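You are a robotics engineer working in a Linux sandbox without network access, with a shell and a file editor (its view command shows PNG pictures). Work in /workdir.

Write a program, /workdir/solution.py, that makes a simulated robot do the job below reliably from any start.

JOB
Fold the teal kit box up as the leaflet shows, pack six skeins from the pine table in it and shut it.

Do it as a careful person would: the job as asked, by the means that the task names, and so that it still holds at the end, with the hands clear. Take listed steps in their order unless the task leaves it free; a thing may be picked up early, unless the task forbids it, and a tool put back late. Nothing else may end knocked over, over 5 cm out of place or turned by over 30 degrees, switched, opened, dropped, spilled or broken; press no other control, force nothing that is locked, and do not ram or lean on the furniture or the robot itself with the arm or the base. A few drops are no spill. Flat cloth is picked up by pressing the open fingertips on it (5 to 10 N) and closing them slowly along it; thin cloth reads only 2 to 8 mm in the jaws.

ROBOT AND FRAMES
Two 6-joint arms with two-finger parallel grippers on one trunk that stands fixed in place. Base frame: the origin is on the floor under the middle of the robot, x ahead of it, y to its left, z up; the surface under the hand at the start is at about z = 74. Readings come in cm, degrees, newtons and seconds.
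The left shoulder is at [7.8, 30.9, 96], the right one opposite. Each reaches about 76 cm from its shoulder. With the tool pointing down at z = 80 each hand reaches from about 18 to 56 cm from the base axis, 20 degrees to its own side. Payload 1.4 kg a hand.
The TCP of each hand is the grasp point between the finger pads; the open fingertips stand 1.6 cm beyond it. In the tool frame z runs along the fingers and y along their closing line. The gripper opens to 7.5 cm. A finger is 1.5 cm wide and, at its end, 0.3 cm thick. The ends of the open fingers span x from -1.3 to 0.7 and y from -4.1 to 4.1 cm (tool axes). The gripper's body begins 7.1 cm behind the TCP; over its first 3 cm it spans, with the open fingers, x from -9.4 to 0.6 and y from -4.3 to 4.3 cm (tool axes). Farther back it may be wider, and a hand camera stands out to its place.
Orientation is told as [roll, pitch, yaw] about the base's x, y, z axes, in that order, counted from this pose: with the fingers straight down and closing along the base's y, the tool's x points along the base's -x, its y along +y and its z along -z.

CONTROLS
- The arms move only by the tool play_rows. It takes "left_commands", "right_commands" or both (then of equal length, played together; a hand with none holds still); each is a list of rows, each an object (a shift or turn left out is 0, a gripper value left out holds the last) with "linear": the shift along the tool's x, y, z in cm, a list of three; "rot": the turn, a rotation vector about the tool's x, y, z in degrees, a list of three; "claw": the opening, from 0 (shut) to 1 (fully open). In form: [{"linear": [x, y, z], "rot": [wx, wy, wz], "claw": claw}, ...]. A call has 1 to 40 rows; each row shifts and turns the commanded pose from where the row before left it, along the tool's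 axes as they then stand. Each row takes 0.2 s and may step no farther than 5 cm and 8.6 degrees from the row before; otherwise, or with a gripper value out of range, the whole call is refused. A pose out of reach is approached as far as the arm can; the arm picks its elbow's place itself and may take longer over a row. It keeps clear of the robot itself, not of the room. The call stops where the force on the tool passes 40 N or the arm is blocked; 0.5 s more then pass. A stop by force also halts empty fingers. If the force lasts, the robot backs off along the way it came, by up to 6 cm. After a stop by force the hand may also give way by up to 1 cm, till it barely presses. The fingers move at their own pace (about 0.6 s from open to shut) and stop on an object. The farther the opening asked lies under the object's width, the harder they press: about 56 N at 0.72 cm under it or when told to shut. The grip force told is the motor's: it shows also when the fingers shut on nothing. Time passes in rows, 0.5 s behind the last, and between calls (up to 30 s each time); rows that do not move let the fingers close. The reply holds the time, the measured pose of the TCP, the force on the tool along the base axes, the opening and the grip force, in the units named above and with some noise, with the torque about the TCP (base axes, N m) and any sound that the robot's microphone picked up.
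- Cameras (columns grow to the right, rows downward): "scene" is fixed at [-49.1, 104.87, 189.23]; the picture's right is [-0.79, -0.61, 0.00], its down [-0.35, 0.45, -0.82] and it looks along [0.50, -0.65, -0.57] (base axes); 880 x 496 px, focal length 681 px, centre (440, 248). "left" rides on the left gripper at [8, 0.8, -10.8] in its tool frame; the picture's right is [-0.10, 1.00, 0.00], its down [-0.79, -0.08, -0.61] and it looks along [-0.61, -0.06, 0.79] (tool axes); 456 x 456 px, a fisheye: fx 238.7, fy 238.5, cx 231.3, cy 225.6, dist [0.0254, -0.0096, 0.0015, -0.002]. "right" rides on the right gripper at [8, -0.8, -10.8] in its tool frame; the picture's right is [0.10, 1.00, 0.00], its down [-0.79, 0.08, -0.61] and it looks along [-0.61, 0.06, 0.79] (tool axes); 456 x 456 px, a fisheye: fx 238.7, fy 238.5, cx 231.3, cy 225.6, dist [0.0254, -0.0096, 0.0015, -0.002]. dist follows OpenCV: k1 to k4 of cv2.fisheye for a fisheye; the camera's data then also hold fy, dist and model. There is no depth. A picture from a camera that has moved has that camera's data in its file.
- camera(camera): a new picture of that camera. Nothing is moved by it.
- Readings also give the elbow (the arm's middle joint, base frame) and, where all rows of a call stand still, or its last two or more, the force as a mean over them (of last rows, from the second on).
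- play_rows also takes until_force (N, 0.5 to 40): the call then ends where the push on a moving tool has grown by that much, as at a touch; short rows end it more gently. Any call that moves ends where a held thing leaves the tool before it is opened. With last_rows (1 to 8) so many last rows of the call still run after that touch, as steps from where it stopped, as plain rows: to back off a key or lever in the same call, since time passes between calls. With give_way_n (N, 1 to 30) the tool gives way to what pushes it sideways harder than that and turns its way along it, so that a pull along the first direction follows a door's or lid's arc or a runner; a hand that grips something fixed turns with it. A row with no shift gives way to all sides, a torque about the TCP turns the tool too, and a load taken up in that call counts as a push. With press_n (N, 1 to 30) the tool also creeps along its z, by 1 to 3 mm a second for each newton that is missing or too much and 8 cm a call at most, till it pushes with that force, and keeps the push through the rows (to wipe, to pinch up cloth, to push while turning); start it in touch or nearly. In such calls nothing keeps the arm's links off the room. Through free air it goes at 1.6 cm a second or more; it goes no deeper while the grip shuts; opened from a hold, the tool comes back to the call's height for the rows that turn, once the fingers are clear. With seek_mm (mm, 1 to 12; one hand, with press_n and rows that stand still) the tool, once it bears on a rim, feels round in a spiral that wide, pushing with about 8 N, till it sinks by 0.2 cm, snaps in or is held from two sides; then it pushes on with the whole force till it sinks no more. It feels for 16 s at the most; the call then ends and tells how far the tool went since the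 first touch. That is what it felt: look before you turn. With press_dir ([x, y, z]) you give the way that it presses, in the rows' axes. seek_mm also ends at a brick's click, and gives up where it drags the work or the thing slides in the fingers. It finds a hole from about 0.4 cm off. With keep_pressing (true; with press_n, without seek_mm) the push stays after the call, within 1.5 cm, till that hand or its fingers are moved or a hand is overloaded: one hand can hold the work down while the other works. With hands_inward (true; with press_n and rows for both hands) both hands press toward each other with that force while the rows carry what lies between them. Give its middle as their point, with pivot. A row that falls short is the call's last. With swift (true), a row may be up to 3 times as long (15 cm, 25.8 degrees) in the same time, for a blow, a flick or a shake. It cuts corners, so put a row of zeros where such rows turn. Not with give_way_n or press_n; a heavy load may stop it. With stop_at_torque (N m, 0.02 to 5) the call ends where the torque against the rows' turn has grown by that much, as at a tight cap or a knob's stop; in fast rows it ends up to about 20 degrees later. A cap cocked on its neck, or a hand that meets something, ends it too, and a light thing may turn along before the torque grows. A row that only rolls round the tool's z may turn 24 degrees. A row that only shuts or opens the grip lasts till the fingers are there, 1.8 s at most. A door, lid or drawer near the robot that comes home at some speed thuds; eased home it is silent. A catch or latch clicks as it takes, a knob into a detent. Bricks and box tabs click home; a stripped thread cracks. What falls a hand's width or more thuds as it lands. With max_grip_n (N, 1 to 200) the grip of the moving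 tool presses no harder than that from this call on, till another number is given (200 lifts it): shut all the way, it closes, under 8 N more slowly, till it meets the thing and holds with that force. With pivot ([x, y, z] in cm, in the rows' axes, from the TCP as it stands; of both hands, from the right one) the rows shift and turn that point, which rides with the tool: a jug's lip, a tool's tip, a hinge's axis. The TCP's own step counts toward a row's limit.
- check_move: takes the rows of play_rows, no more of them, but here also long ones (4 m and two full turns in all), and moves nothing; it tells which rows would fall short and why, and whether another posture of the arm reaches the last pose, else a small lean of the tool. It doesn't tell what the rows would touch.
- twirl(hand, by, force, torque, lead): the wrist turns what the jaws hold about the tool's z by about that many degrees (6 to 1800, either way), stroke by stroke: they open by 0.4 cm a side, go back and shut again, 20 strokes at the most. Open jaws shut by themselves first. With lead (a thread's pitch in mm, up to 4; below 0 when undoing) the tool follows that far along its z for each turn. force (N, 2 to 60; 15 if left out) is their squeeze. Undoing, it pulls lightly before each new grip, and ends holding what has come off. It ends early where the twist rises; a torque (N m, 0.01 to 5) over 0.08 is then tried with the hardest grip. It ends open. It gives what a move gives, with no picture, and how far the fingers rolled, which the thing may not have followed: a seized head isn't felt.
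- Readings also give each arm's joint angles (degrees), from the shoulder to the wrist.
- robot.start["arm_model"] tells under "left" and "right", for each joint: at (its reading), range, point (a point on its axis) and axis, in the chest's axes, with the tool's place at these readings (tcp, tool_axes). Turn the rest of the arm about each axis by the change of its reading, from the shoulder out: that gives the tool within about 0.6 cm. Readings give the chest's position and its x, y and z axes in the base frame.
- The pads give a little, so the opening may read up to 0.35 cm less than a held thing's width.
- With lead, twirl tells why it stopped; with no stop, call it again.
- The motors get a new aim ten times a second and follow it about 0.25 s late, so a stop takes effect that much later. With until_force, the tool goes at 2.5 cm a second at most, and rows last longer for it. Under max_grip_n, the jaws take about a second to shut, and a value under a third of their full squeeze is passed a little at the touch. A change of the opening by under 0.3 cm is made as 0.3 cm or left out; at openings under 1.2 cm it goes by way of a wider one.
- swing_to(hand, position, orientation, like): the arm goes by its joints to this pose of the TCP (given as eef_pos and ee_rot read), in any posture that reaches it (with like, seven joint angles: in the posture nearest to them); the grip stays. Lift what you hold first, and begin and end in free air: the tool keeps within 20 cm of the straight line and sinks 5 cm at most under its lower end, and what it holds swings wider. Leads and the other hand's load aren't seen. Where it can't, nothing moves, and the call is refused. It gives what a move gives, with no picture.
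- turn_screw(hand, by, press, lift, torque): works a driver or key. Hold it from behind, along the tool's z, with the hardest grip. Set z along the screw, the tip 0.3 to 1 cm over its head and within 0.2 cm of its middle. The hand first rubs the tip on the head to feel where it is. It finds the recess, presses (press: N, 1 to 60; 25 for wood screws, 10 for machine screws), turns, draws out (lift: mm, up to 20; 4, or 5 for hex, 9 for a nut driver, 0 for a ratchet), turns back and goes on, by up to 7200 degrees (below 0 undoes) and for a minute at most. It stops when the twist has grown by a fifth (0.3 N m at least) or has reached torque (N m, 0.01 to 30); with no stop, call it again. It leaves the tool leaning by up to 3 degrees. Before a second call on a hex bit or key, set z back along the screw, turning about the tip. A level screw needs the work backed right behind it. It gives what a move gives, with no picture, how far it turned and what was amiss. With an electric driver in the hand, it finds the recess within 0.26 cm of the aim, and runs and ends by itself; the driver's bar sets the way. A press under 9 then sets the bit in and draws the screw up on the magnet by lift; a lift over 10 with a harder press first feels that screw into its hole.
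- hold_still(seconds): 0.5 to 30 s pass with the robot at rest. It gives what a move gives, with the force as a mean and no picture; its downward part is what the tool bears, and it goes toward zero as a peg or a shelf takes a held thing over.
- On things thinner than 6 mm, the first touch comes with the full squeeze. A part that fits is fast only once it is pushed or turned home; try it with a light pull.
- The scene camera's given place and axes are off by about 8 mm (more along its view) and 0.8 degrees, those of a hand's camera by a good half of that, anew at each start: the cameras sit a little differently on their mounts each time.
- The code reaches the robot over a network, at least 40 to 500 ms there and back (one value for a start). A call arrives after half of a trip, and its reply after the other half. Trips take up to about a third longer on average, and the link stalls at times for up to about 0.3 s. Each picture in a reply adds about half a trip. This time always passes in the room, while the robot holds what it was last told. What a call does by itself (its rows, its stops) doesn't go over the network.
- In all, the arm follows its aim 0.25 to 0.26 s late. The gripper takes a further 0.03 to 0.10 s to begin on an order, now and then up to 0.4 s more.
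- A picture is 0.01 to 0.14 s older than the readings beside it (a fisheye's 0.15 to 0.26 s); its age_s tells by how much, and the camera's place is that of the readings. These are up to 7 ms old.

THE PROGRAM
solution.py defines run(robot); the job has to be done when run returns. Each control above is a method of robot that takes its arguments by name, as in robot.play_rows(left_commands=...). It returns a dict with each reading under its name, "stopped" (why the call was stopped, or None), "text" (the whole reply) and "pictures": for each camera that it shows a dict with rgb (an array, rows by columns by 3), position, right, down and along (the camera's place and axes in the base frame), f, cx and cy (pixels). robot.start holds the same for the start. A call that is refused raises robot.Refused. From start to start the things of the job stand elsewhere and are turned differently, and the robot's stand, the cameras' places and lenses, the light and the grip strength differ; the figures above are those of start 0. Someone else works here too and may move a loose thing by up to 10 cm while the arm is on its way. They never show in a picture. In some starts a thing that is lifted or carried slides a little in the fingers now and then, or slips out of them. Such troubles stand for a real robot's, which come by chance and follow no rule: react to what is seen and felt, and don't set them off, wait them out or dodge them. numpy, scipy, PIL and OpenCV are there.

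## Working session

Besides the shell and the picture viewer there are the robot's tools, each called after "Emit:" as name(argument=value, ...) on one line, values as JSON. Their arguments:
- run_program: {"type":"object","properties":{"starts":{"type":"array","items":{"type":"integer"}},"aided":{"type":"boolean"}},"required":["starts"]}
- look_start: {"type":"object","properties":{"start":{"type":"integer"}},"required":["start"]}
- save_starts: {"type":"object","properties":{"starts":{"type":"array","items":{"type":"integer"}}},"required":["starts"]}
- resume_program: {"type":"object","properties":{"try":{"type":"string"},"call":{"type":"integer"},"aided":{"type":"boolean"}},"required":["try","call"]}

Start 0 reads:
time: 0.0
left_eef_pos: [28.47, 43.61, 95.2]
left_ee_rot: [0.7, 0.0, 0.3]
left_force: [0.7, 0.4, -0.2]
left_ft_torque: [0.01, -0.01, 0.01]
left_opening: 7.5
left_gripper_force: 0.0
left_joint angles: [-26.5, 6.4, 0.0, 104.2, 69.1, 90.7, -26.2]
left_elbow: [10.51, 32.21, 122.21]
right_eef_pos: [23.77, -48.88, 99.5]
right_ee_rot: [-0.7, 0.2, -0.3]
right_force: [0.0, 0.2, -0.1]
right_ft_torque: [0.0, -0.02, -0.03]
right_opening: 7.5
right_gripper_force: 0.0
right_joint angles: [-40.1, 3.9, 0.0, 97.2, 78.6, 90.6, -39.8]
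right_elbow: [8.91, -32.4, 122.3]
chest position: [-0.01, 0.0, 95.99]
chest axes: [[1.0, -0.0004, 0.0], [0.0004, 1.0, 0.0], [0.0, 0.0, 1.0]]
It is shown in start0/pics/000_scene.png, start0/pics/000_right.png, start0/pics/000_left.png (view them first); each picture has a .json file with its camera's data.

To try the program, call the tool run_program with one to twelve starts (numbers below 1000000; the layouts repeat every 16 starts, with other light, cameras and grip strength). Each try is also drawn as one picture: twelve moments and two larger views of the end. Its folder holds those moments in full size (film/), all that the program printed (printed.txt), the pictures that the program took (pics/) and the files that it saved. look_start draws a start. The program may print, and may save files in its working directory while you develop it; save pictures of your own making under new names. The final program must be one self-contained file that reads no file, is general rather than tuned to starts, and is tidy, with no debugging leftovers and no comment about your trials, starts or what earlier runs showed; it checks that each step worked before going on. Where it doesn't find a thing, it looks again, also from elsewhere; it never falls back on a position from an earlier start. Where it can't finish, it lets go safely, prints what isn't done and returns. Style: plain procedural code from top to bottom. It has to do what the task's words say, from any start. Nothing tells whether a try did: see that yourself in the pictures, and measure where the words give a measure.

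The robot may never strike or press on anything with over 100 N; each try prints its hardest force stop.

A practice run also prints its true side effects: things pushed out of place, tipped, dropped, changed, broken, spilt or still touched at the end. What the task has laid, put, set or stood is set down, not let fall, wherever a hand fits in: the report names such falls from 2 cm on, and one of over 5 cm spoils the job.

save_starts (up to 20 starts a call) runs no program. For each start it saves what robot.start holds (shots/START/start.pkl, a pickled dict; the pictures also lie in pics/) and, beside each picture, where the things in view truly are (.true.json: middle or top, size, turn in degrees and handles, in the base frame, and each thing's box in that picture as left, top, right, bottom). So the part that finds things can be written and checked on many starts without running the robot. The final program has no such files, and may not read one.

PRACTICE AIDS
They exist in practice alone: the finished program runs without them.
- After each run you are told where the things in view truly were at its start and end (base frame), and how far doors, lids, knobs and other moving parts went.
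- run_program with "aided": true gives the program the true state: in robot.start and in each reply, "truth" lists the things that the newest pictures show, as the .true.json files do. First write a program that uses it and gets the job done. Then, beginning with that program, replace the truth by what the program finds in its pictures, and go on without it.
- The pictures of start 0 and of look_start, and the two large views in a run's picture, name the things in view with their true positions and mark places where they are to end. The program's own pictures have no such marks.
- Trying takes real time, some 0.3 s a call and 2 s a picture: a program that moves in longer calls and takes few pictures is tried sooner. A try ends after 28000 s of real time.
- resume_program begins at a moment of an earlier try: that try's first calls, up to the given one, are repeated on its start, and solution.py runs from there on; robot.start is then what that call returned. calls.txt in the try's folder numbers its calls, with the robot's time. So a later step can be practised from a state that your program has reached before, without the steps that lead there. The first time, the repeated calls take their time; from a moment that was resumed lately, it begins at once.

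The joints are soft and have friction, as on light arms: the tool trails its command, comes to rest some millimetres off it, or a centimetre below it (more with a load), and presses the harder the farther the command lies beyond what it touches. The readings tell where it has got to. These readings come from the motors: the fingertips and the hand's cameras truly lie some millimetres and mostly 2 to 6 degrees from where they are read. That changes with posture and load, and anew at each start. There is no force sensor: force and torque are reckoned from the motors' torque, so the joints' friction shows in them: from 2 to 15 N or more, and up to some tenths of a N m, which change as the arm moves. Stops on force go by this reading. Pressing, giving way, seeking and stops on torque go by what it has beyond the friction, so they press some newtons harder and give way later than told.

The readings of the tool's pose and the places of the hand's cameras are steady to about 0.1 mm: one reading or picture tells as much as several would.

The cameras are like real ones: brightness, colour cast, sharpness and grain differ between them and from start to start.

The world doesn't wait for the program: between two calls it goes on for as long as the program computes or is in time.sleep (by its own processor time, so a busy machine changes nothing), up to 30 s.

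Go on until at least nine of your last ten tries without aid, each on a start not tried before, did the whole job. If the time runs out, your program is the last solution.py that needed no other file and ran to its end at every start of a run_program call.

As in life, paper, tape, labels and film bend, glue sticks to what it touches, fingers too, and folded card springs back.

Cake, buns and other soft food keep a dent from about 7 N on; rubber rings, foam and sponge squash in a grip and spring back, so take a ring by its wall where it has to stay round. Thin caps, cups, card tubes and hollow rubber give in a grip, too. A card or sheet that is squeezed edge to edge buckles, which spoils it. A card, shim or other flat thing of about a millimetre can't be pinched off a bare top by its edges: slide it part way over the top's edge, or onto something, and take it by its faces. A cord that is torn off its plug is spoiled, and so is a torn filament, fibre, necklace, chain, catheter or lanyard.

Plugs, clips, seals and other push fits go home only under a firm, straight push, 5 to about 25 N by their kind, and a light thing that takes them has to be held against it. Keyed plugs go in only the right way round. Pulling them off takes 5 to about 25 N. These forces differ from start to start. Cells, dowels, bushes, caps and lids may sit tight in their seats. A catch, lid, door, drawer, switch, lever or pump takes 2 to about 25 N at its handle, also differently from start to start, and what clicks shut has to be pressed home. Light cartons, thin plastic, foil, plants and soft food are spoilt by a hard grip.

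```bash
cd /workdir; ls -laR . | head -50; cat start0/pics/*.json; nproc; free -g; python3 -V; pip list 2>/dev/null | head -50
```

```text
.:
total 16
drwxr-xr-x  4 agent agent 4096 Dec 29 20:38 .
drwxr-xr-x 22 root  root  4096 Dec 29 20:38 ..
drwxr-xr-x  2 agent agent 4096 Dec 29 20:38 pics
drwxr-xr-x  3 agent agent 4096 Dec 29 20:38 start0

./pics:
total 8
drwxr-xr-x 2 agent agent 4096 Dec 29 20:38 .
drwxr-xr-x 4 agent agent 4096 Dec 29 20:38 ..

./start0:
total 12
drwxr-xr-x 3 agent agent 4096 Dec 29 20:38 .
drwxr-xr-x 4 agent agent 4096 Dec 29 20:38 ..
drwxr-xr-x 2 agent agent 4096 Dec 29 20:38 pics

./start0/pics:
total 1220
drwxr-xr-x 2 agent agent   4096 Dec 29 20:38 .
drwxr-xr-x 3 agent agent   4096 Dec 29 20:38 ..
-rw-r--r-- 1 agent agent    273 Jan  1  1970 000_left.json
-rw-r--r-- 1 agent agent 288079 Jan  1  1970 000_left.png
-rw-r--r-- 1 agent agent    274 Jan  1  1970 000_right.json
-rw-r--r-- 1 agent agent 276038 Jan  1  1970 000_right.png
-rw-r--r-- 1 agent agent    198 Jan  1  1970 000_scene.json
-rw-r--r-- 1 agent agent 655825 Jan  1  1970 000_scene.png
{"position": [20.46, 44.21, 105.97], "right": [0.0928, 0.9956, 0.0133], "down": [0.7873, -0.0817, 0.6111], "along": [0.6095, -0.0462, -0.7914], "f": 238.7, "cx": 231.3, "cy": 225.6, "fy": 238.5, "dist": [0.0254, -0.0096, 0.0015, -0.002], "model": "fisheye", "age_s": 0.182}{"position": [15.77, -49.53, 110.32], "right": [-0.0912, 0.9958, -0.0115], "down": [0.7889, 0.0792, 0.6094], "along": [0.6077, 0.0465, -0.7928], "f": 238.7, "cx": 231.3, "cy": 225.6, "fy": 238.5, "dist": [0.0254, -0.0096, 0.0015, -0.002], "model": "fisheye", "age_s": 0.227}{"position": [-49.1, 104.87, 189.23], "right": [-0.7943, -0.6075, 0.0], "down": [-0.3474, 0.4543, -0.8203], "along": [0.4983, -0.6516, -0.5719], "f": 681.4, "cx": 440.0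, "cy": 248.0, "age_s": 0.045}2
               total        used        free      shared  buff/cache   available
Mem:               3           0           3           0           0           3
Swap:              0           0           0
Python 3.13.15
```

View /workdir/start0/pics/000_scene.png

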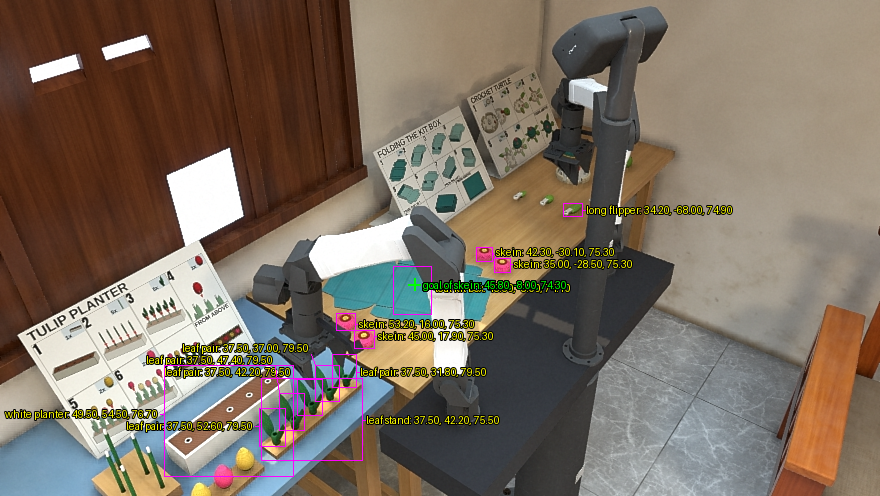

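View /workdir/start0/pics/000_right.png

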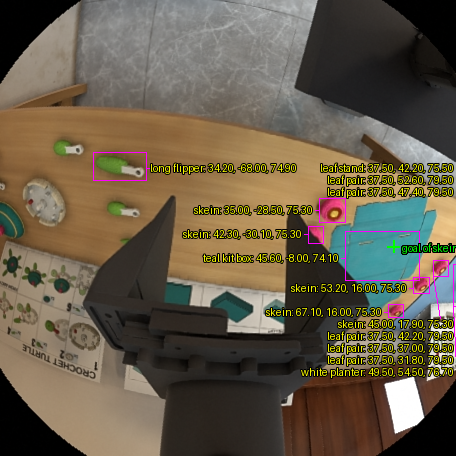

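View /workdir/start0/pics/000_left.png

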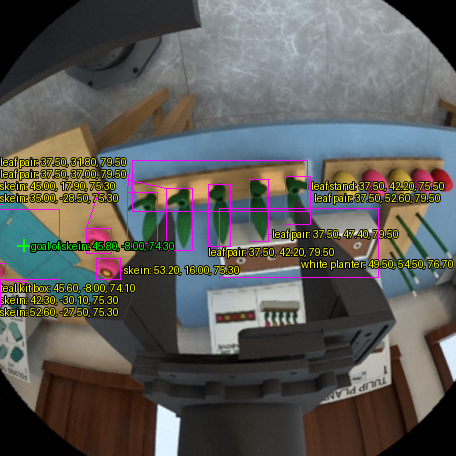

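Emit:
save_starts(starts=[0,1,2,3,4,5,6,7,8,9,10,11,12,13,14,15])

```text
shots/0: start.pkl, pics/000_scene.true.json, pics/000_right.true.json, pics/000_left.true.json
shots/1: start.pkl, pics/000_scene.true.json, pics/000_right.true.json, pics/000_left.true.json
shots/2: start.pkl, pics/000_scene.true.json, pics/000_right.true.json, pics/000_left.true.json
shots/3: start.pkl, pics/000_scene.true.json, pics/000_right.true.json, pics/000_left.true.json
shots/4: start.pkl, pics/000_scene.true.json, pics/000_right.true.json, pics/000_left.true.json
shots/5: start.pkl, pics/000_scene.true.json, pics/000_right.true.json, pics/000_left.true.json
shots/6: start.pkl, pics/000_scene.true.json, pics/000_right.true.json, pics/000_left.true.json
shots/7: start.pkl, pics/000_scene.true.json, pics/000_right.true.json, pics/000_left.true.json
shots/8: start.pkl, pics/000_scene.true.json, pics/000_right.true.json, pics/000_left.true.json
shots/9: start.pkl, pics/000_scene.true.json, pics/000_right.true.json, pics/000_left.true.json
shots/10: start.pkl, pics/000_scene.true.json, pics/000_right.true.json, pics/000_left.true.json
shots/11: start.pkl, pics/000_scene.true.json, pics/000_right.true.json, pics/000_left.true.json
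shots/12: start.pkl, pics/000_scene.true.json, pics/000_right.true.json, pics/000_left.true.json
shots/13: start.pkl, pics/000_scene.true.json, pics/000_right.true.json, pics/000_left.true.json
shots/14: start.pkl, pics/000_scene.true.json, pics/000_right.true.json, pics/000_left.true.json
shots/15: start.pkl, pics/000_scene.true.json, pics/000_right.true.json, pics/000_left.true.json
```

```bash
cd /workdir; ls -la shots/0 shots/0/pics; cat shots/0/pics/000_scene.true.json; echo; python3 -c "
import pickle,pprint
d=pickle.load(open('shots/0/start.pkl','rb'))
for k,v in d.items():
    if k=='pictures':
        for c,p in v.items(): print(c,{a:(b.shape if a=='rgb' else b) for a,b in p.items()})
    else: print(k, v)
"; python3 -c "import numpy,scipy,cv2,PIL;print(numpy.__version__,scipy.__version__,cv2.__version__,PIL.__version__)"; python3 -c "import matplotlib"; python3 -c "import mujoco"; which gcc g++
```

```text
shots/0:
total 2516
drwxr-xr-x  3 agent agent    4096 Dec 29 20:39 .
drwxr-xr-x 18 agent agent    4096 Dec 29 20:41 ..
drwxr-xr-x  2 agent agent    4096 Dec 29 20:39 pics
-rw-r--r--  1 agent agent 2561853 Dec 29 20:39 start.pkl

shots/0/pics:
total 1232
drwxr-xr-x 2 agent agent   4096 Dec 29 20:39 .
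drwxr-xr-x 3 agent agent   4096 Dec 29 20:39 ..
-rw-r--r-- 1 agent agent    273 Jan  1  1970 000_left.json
-rw-r--r-- 1 agent agent 283122 Jan  1  1970 000_left.png
-rw-r--r-- 1 agent agent   2445 Jan  1  1970 000_left.true.json
-rw-r--r-- 1 agent agent    274 Jan  1  1970 000_right.json
-rw-r--r-- 1 agent agent 266422 Jan  1  1970 000_right.png
-rw-r--r-- 1 agent agent   2479 Jan  1  1970 000_right.true.json
-rw-r--r-- 1 agent agent    198 Jan  1  1970 000_scene.json
-rw-r--r-- 1 agent agent 668102 Jan  1  1970 000_scene.png
-rw-r--r-- 1 agent agent   2451 Jan  1  1970 000_scene.true.json
{"time_s": 0.0, "things": [{"name": "teal kit box", "centre": [45.6, -8.0, 74.1], "size": [19.3, 13.8, 0.3], "yaw": -67.0, "tilt": 0, "foot_top_z": [74.0, 74.3], "box": [393, 266, 431, 314]}, {"name": "skein", "centre": [35.0, -28.5, 75.3], "size": [4.8, 4.7, 2.7], "yaw": -88.0, "tilt": 0, "foot_top_z": [74.0, 76.7], "box": [494, 258, 510, 272]}, {"name": "teal kit box inside", "top": [45.8, -8.0, 74.3], "size": [16.6, 10.1], "yaw": -67.0}, {"name": "skein", "centre": [45.0, 17.9, 75.3], "size": [4.8, 4.7, 2.7], "yaw": 171.0, "tilt": 0, "foot_top_z": [74.0, 76.7], "box": [354, 330, 374, 348]}, {"name": "skein", "centre": [42.3, -30.1, 75.3], "size": [4.8, 4.7, 2.7], "yaw": -27.0, "tilt": 0, "foot_top_z": [74.0, 76.7], "box": [476, 247, 492, 261]}, {"name": "skein", "centre": [53.2, 16.0, 75.3], "size": [4.8, 4.7, 2.7], "yaw": -110.0, "tilt": 0, "foot_top_z": [74.0, 76.7], "box": [336, 313, 355, 330]}, {"name": "skein", "centre": [52.6, -27.5, 75.3], "size": [4.8, 4.7, 2.7], "yaw": 31.0, "tilt": 0, "foot_top_z": [74.0, 76.7]}, {"name": "skein", "centre": [67.1, 16.0, 75.3], "size": [4.8, 4.7, 2.7], "yaw": -102.0, "tilt": 0, "foot_top_z": [74.0, 76.7]}, {"name": "leaf pair", "centre": [37.5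, 42.2, 79.5], "size": [7.2, 2.3, 8.3], "yaw": 0.0, "tilt": 0, "foot_top_z": [75.4, 83.7], "box": [297, 379, 322, 415]}, {"name": "leaf pair", "centre": [37.5, 47.4, 79.5], "size": [7.2, 2.3, 8.3], "yaw": 0.0, "tilt": 0, "foot_top_z": [75.4, 83.7], "box": [279, 393, 304, 430]}, {"name": "leaf pair", "centre": [37.5, 37.0, 79.5], "size": [7.2, 2.3, 8.3], "yaw": 0.0, "tilt": 0, "foot_top_z": [75.4, 83.7], "box": [315, 365, 339, 401]}, {"name": "leaf pair", "centre": [37.5, 52.6, 79.5], "size": [7.2, 2.3, 8.3], "yaw": 0.0, "tilt": 0, "foot_top_z": [75.4, 83.7], "box": [259, 408, 285, 446]}, {"name": "leaf stand", "centre": [37.5, 42.2, 75.5], "size": [25.5, 5.0, 3.0], "yaw": -90.0, "tilt": 0, "foot_top_z": [74.0, 77.0], "box": [261, 378, 362, 460]}, {"name": "leaf pair", "centre": [37.5, 31.8, 79.5], "size": [7.2, 2.3, 8.3], "yaw": 0.0, "tilt": 0, "foot_top_z": [75.4, 83.7], "box": [332, 354, 356, 387]}, {"name": "white planter", "centre": [49.5, 54.5, 76.7], "size": [27.4, 7.4, 5.5], "yaw": -90.0, "tilt": 0, "foot_top_z": [74.0, 79.5], "box": [164, 365, 293, 476]}, {"name": "long flipper", "centre": [34.2, -68.0, 74.9], "size": [9.8, 3.2, 1.9], "yaw": -94.0, "tilt": 0, "foot_top_z": [74.0, 75.9], "box": [563, 203, 582, 216]}]}
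stopped None
text time: 0.0
left_eef_pos: [28.47, 43.61, 95.2]
left_ee_rot: [0.7, 0.0, 0.3]
left_force: [0.7, 0.4, -0.2]
left_ft_torque: [0.01, -0.01, 0.01]
left_opening: 7.5
left_gripper_force: 0.0
left_joint angles: [-26.5, 6.4, 0.0, 104.2, 69.1, 90.7, -26.2]
left_elbow: [10.51, 32.21, 122.21]
right_eef_pos: [23.77, -48.88, 99.5]
right_ee_rot: [-0.7, 0.2, -0.3]
right_force: [0.0, 0.2, -0.1]
right_ft_torque: [0.0, -0.02, -0.03]
right_opening: 7.5
right_gripper_force: 0.0
right_joint angles: [-40.1, 3.9, 0.0, 97.2, 78.6, 90.6, -39.8]
right_elbow: [8.91, -32.4, 122.3]
chest position: [-0.01, 0.0, 95.99]
chest axes: [[1.0, -0.0004, 0.0], [0.0004, 1.0, 0.0], [0.0, 0.0, 1.0]]
time 0.0
left_eef_pos [28.47, 43.61, 95.2]
left_ee_rot [0.7, 0.0, 0.3]
left_force [0.7, 0.4, -0.2]
left_ft_torque [0.01, -0.01, 0.01]
left_opening 7.5
left_gripper_force 0.0
left_joint angles [-26.5, 6.4, 0.0, 104.2, 69.1, 90.7, -26.2]
left_elbow [10.51, 32.21, 122.21]
right_eef_pos [23.77, -48.88, 99.5]
right_ee_rot [-0.7, 0.2, -0.3]
right_force [0.0, 0.2, -0.1]
right_ft_torque [0.0, -0.02, -0.03]
right_opening 7.5
right_gripper_force 0.0
right_joint angles [-40.1, 3.9, 0.0, 97.2, 78.6, 90.6, -39.8]
right_elbow [8.91, -32.4, 122.3]
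chest position [-0.01, 0.0, 95.99]
chest axes [[1.0, -0.0004, 0.0], [0.0004, 1.0, 0.0], [0.0, 0.0, 1.0]]
scene {'position': array([-49.1 , 104.87, 189.23]), 'right': array([-0.7943, -0.6075,  0.    ]), 'down': array([-0.3474,  0.4543, -0.8203]), 'along': array([ 0.4983, -0.6516, -0.5719]), 'f': 681.4, 'cx': 440.0, 'cy': 248.0, 'age_s': 0.045, 'rgb': (496, 880, 3)}
right {'position': array([ 15.77, -49.53, 110.32]), 'right': array([-0.0912,  0.9958, -0.0115]), 'down': array([0.7889, 0.0792, 0.6094]), 'along': array([ 0.6077,  0.0465, -0.7928]), 'f': 238.7, 'cx': 231.3, 'cy': 225.6, 'fy': 238.5, 'dist': array([ 0.0254, -0.0096,  0.0015, -0.002 ]), 'model': 'fisheye', 'age_s': 0.227, 'rgb': (456, 456, 3)}
left {'position': array([ 20.46,  44.21, 105.97]), 'right': array([0.0928, 0.9956, 0.0133]), 'down': array([ 0.7873, -0.0817,  0.6111]), 'along': array([ 0.6095, -0.0462, -0.7914]), 'f': 238.7, 'cx': 231.3, 'cy': 225.6, 'fy': 238.5, 'dist': array([ 0.0254, -0.0096,  0.0015, -0.002 ]), 'model': 'fisheye', 'age_s': 0.182, 'rgb': (456, 456, 3)}
arm_model {'left': {'at': [-26.54, 6.45, 0.0, 104.17, 69.08, 90.67, -26.19], 'range': [[-148.0, 173.0], [-88.0, 118.0], [0.0, 0.0], [2.0, 175.0], [-88.0, 88.0], [2.0, 178.0], [-118.0, 118.0]], 'point': [[6.0, 30.0, -4.09], [7.79, 30.89, 0.0], [7.79, 30.89, 0.0], [10.44, 32.22, 26.23], [32.85, 43.41, 23.22], [36.42, 45.19, 15.84], [32.88, 43.47, 12.29]], 'axis': [[0.0, 0.0, -1.0], [-0.4469, 0.8946, 0.0], [0.0, 0.0, 0.0], [-0.4469, 0.8946, 0.0], [-0.4469, 0.8946, 0.0], [0.8946, 0.4469, 0.0054], [0.0004, -0.0128, 0.9999]], 'slides': [False, False, False, False, False, False, False], 'tcp': [28.48, 43.61, -0.8], 'tool_axes': [[-1.0, -0.0062, 0.0003], [-0.0062, 0.9999, 0.0128], [-0.0004, 0.0128, -0.9999]]}, 'right': {'at': [-40.05, 3.92, 0.0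, 97.19, 78.55, 90.65, -39.78], 'range': [[-148.0, 173.0], [-88.0, 118.0], [0.0, 0.0], [2.0, 175.0], [-88.0, 88.0], [2.0, 178.0], [-118.0, 118.0]], 'point': [[6.0, -30.0, -4.09], [7.53, -31.29, 0.0], [7.53, -31.29, 0.0], [8.91, -32.45, 26.34], [28.2, -48.66, 27.5], [31.26, -51.23, 20.13], [28.22, -48.73, 16.57]], 'axis': [[0.0, 0.0, 1.0], [0.6435, 0.7655, 0.0], [0.0, 0.0, 0.0], [0.6435, 0.7655, 0.0], [0.6435, 0.7655, 0.0], [-0.7654, 0.6435, -0.0058], [-0.0028, -0.0124, -0.9999]], 'slides': [False, False, False, False, False, False, False], 'tcp': [23.79, -48.88, 3.49], 'tool_axes': [[-1.0, 0.0049, 0.0028], [0.0048, 0.9999, -0.0124], [-0.0028, -0.0124, -0.9999]]}}
2.3.5 1.16.1 4.12.0 12.3.0Traceback (most recent call last):
  File "<string>", line 1, in <module>
    import matplotlib
ModuleNotFoundError: No module named 'matplotlib'
which: no gcc in (/usr/local/sbin:/usr/local/bin:/usr/sbin:/usr/bin:/sbin:/bin)
which: no g++ in (/usr/local/sbin:/usr/local/bin:/usr/sbin:/usr/bin:/sbin:/bin)
```

View /workdir/shots/0/pics/000_scene.png

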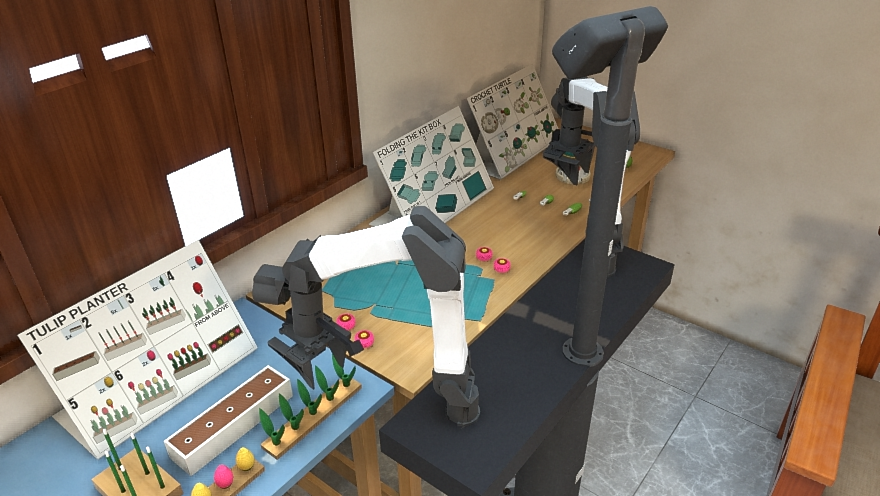

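```bash
cd /workdir; mkdir -p tmp; python3 -c "
from PIL import Image
import json
for b in range(4):
    W=Image.new('RGB',(1760,992))
    for i in range(4):
        W.paste(Image.open(f'shots/{b*4+i}/pics/000_scene.png'),((i%2)*880,(i//2)*496))
    W.save(f'tmp/sc{b}.png')
for s in range(16):
    seen={}
    for c in ['scene','left','right']:
        for t in json.load(open(f'shots/{s}/pics/000_{c}.true.json'))['things']:
            if 'box' in t['name'] or 'skein' in t['name'] or 'leaflet' in t['name']:
                seen[(t['name'],tuple(t.get('centre',t.get('top'))))]=t
    print(s, json.load(open(f'shots/{s}/pics/000_scene.json'))['position'])
    for k,t in sorted(seen.items()): print('   ',k,t['size'],t['yaw'])
"
```

```text
0 [-49.1, 104.87, 189.23]
    ('skein', (35.0, -28.5, 75.3)) [4.8, 4.7, 2.7] -88.0
    ('skein', (42.3, -30.1, 75.3)) [4.8, 4.7, 2.7] -27.0
    ('skein', (45.0, 17.9, 75.3)) [4.8, 4.7, 2.7] 171.0
    ('skein', (52.6, -27.5, 75.3)) [4.8, 4.7, 2.7] 31.0
    ('skein', (53.2, 16.0, 75.3)) [4.8, 4.7, 2.7] -110.0
    ('skein', (67.1, 16.0, 75.3)) [4.8, 4.7, 2.7] -102.0
    ('teal kit box', (45.6, -8.0, 74.1)) [19.3, 13.8, 0.3] -67.0
    ('teal kit box inside', (45.8, -8.0, 74.3)) [16.6, 10.1] -67.0
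1 [-38.67, 73.02, 169.0]
    ('skein', (36.5, 20.0, 75.3)) [4.8, 4.7, 2.7] -168.0
    ('skein', (36.9, -27.2, 75.3)) [4.8, 4.7, 2.7] -85.0
    ('skein', (44.2, -25.5, 75.3)) [4.8, 4.7, 2.7] -23.0
    ('skein', (45.1, 20.4, 75.3)) [4.8, 4.7, 2.7] -124.0
    ('skein', (52.0, -22.5, 75.3)) [4.8, 4.7, 2.7] 23.0
    ('skein', (57.9, 20.7, 75.3)) [4.8, 4.7, 2.7] -76.0
    ('teal kit box', (37.3, -3.4, 74.1)) [19.3, 13.8, 0.3] -81.0
    ('teal kit box inside', (37.4, -3.4, 74.3)) [16.6, 10.1] -81.0
2 [2.98, -82.82, 151.49]
    ('skein', (27.2, -29.0, 75.3)) [4.8, 4.7, 2.7] -44.0
    ('skein', (32.3, 14.8, 75.3)) [4.8, 4.7, 2.7] -171.0
    ('skein', (36.8, -28.5, 75.3)) [4.8, 4.7, 2.7] -7.0
    ('skein', (41.2, 15.8, 75.3)) [4.8, 4.7, 2.7] -141.0
    ('skein', (47.7, -28.4, 75.3)) [4.8, 4.7, 2.7] -8.0
    ('skein', (62.3, 9.3, 75.3)) [4.8, 4.7, 2.7] -82.0
    ('teal kit box', (32.5, -4.9, 74.1)) [19.3, 13.8, 0.3] -97.0Traceback (most recent call last):
  File "<string>", line 16, in <module>
    for k,t in sorted(seen.items()): print('   ',k,t['size'],t['yaw'])
                                                   ~^^^^^^^^
KeyError: 'size'
```

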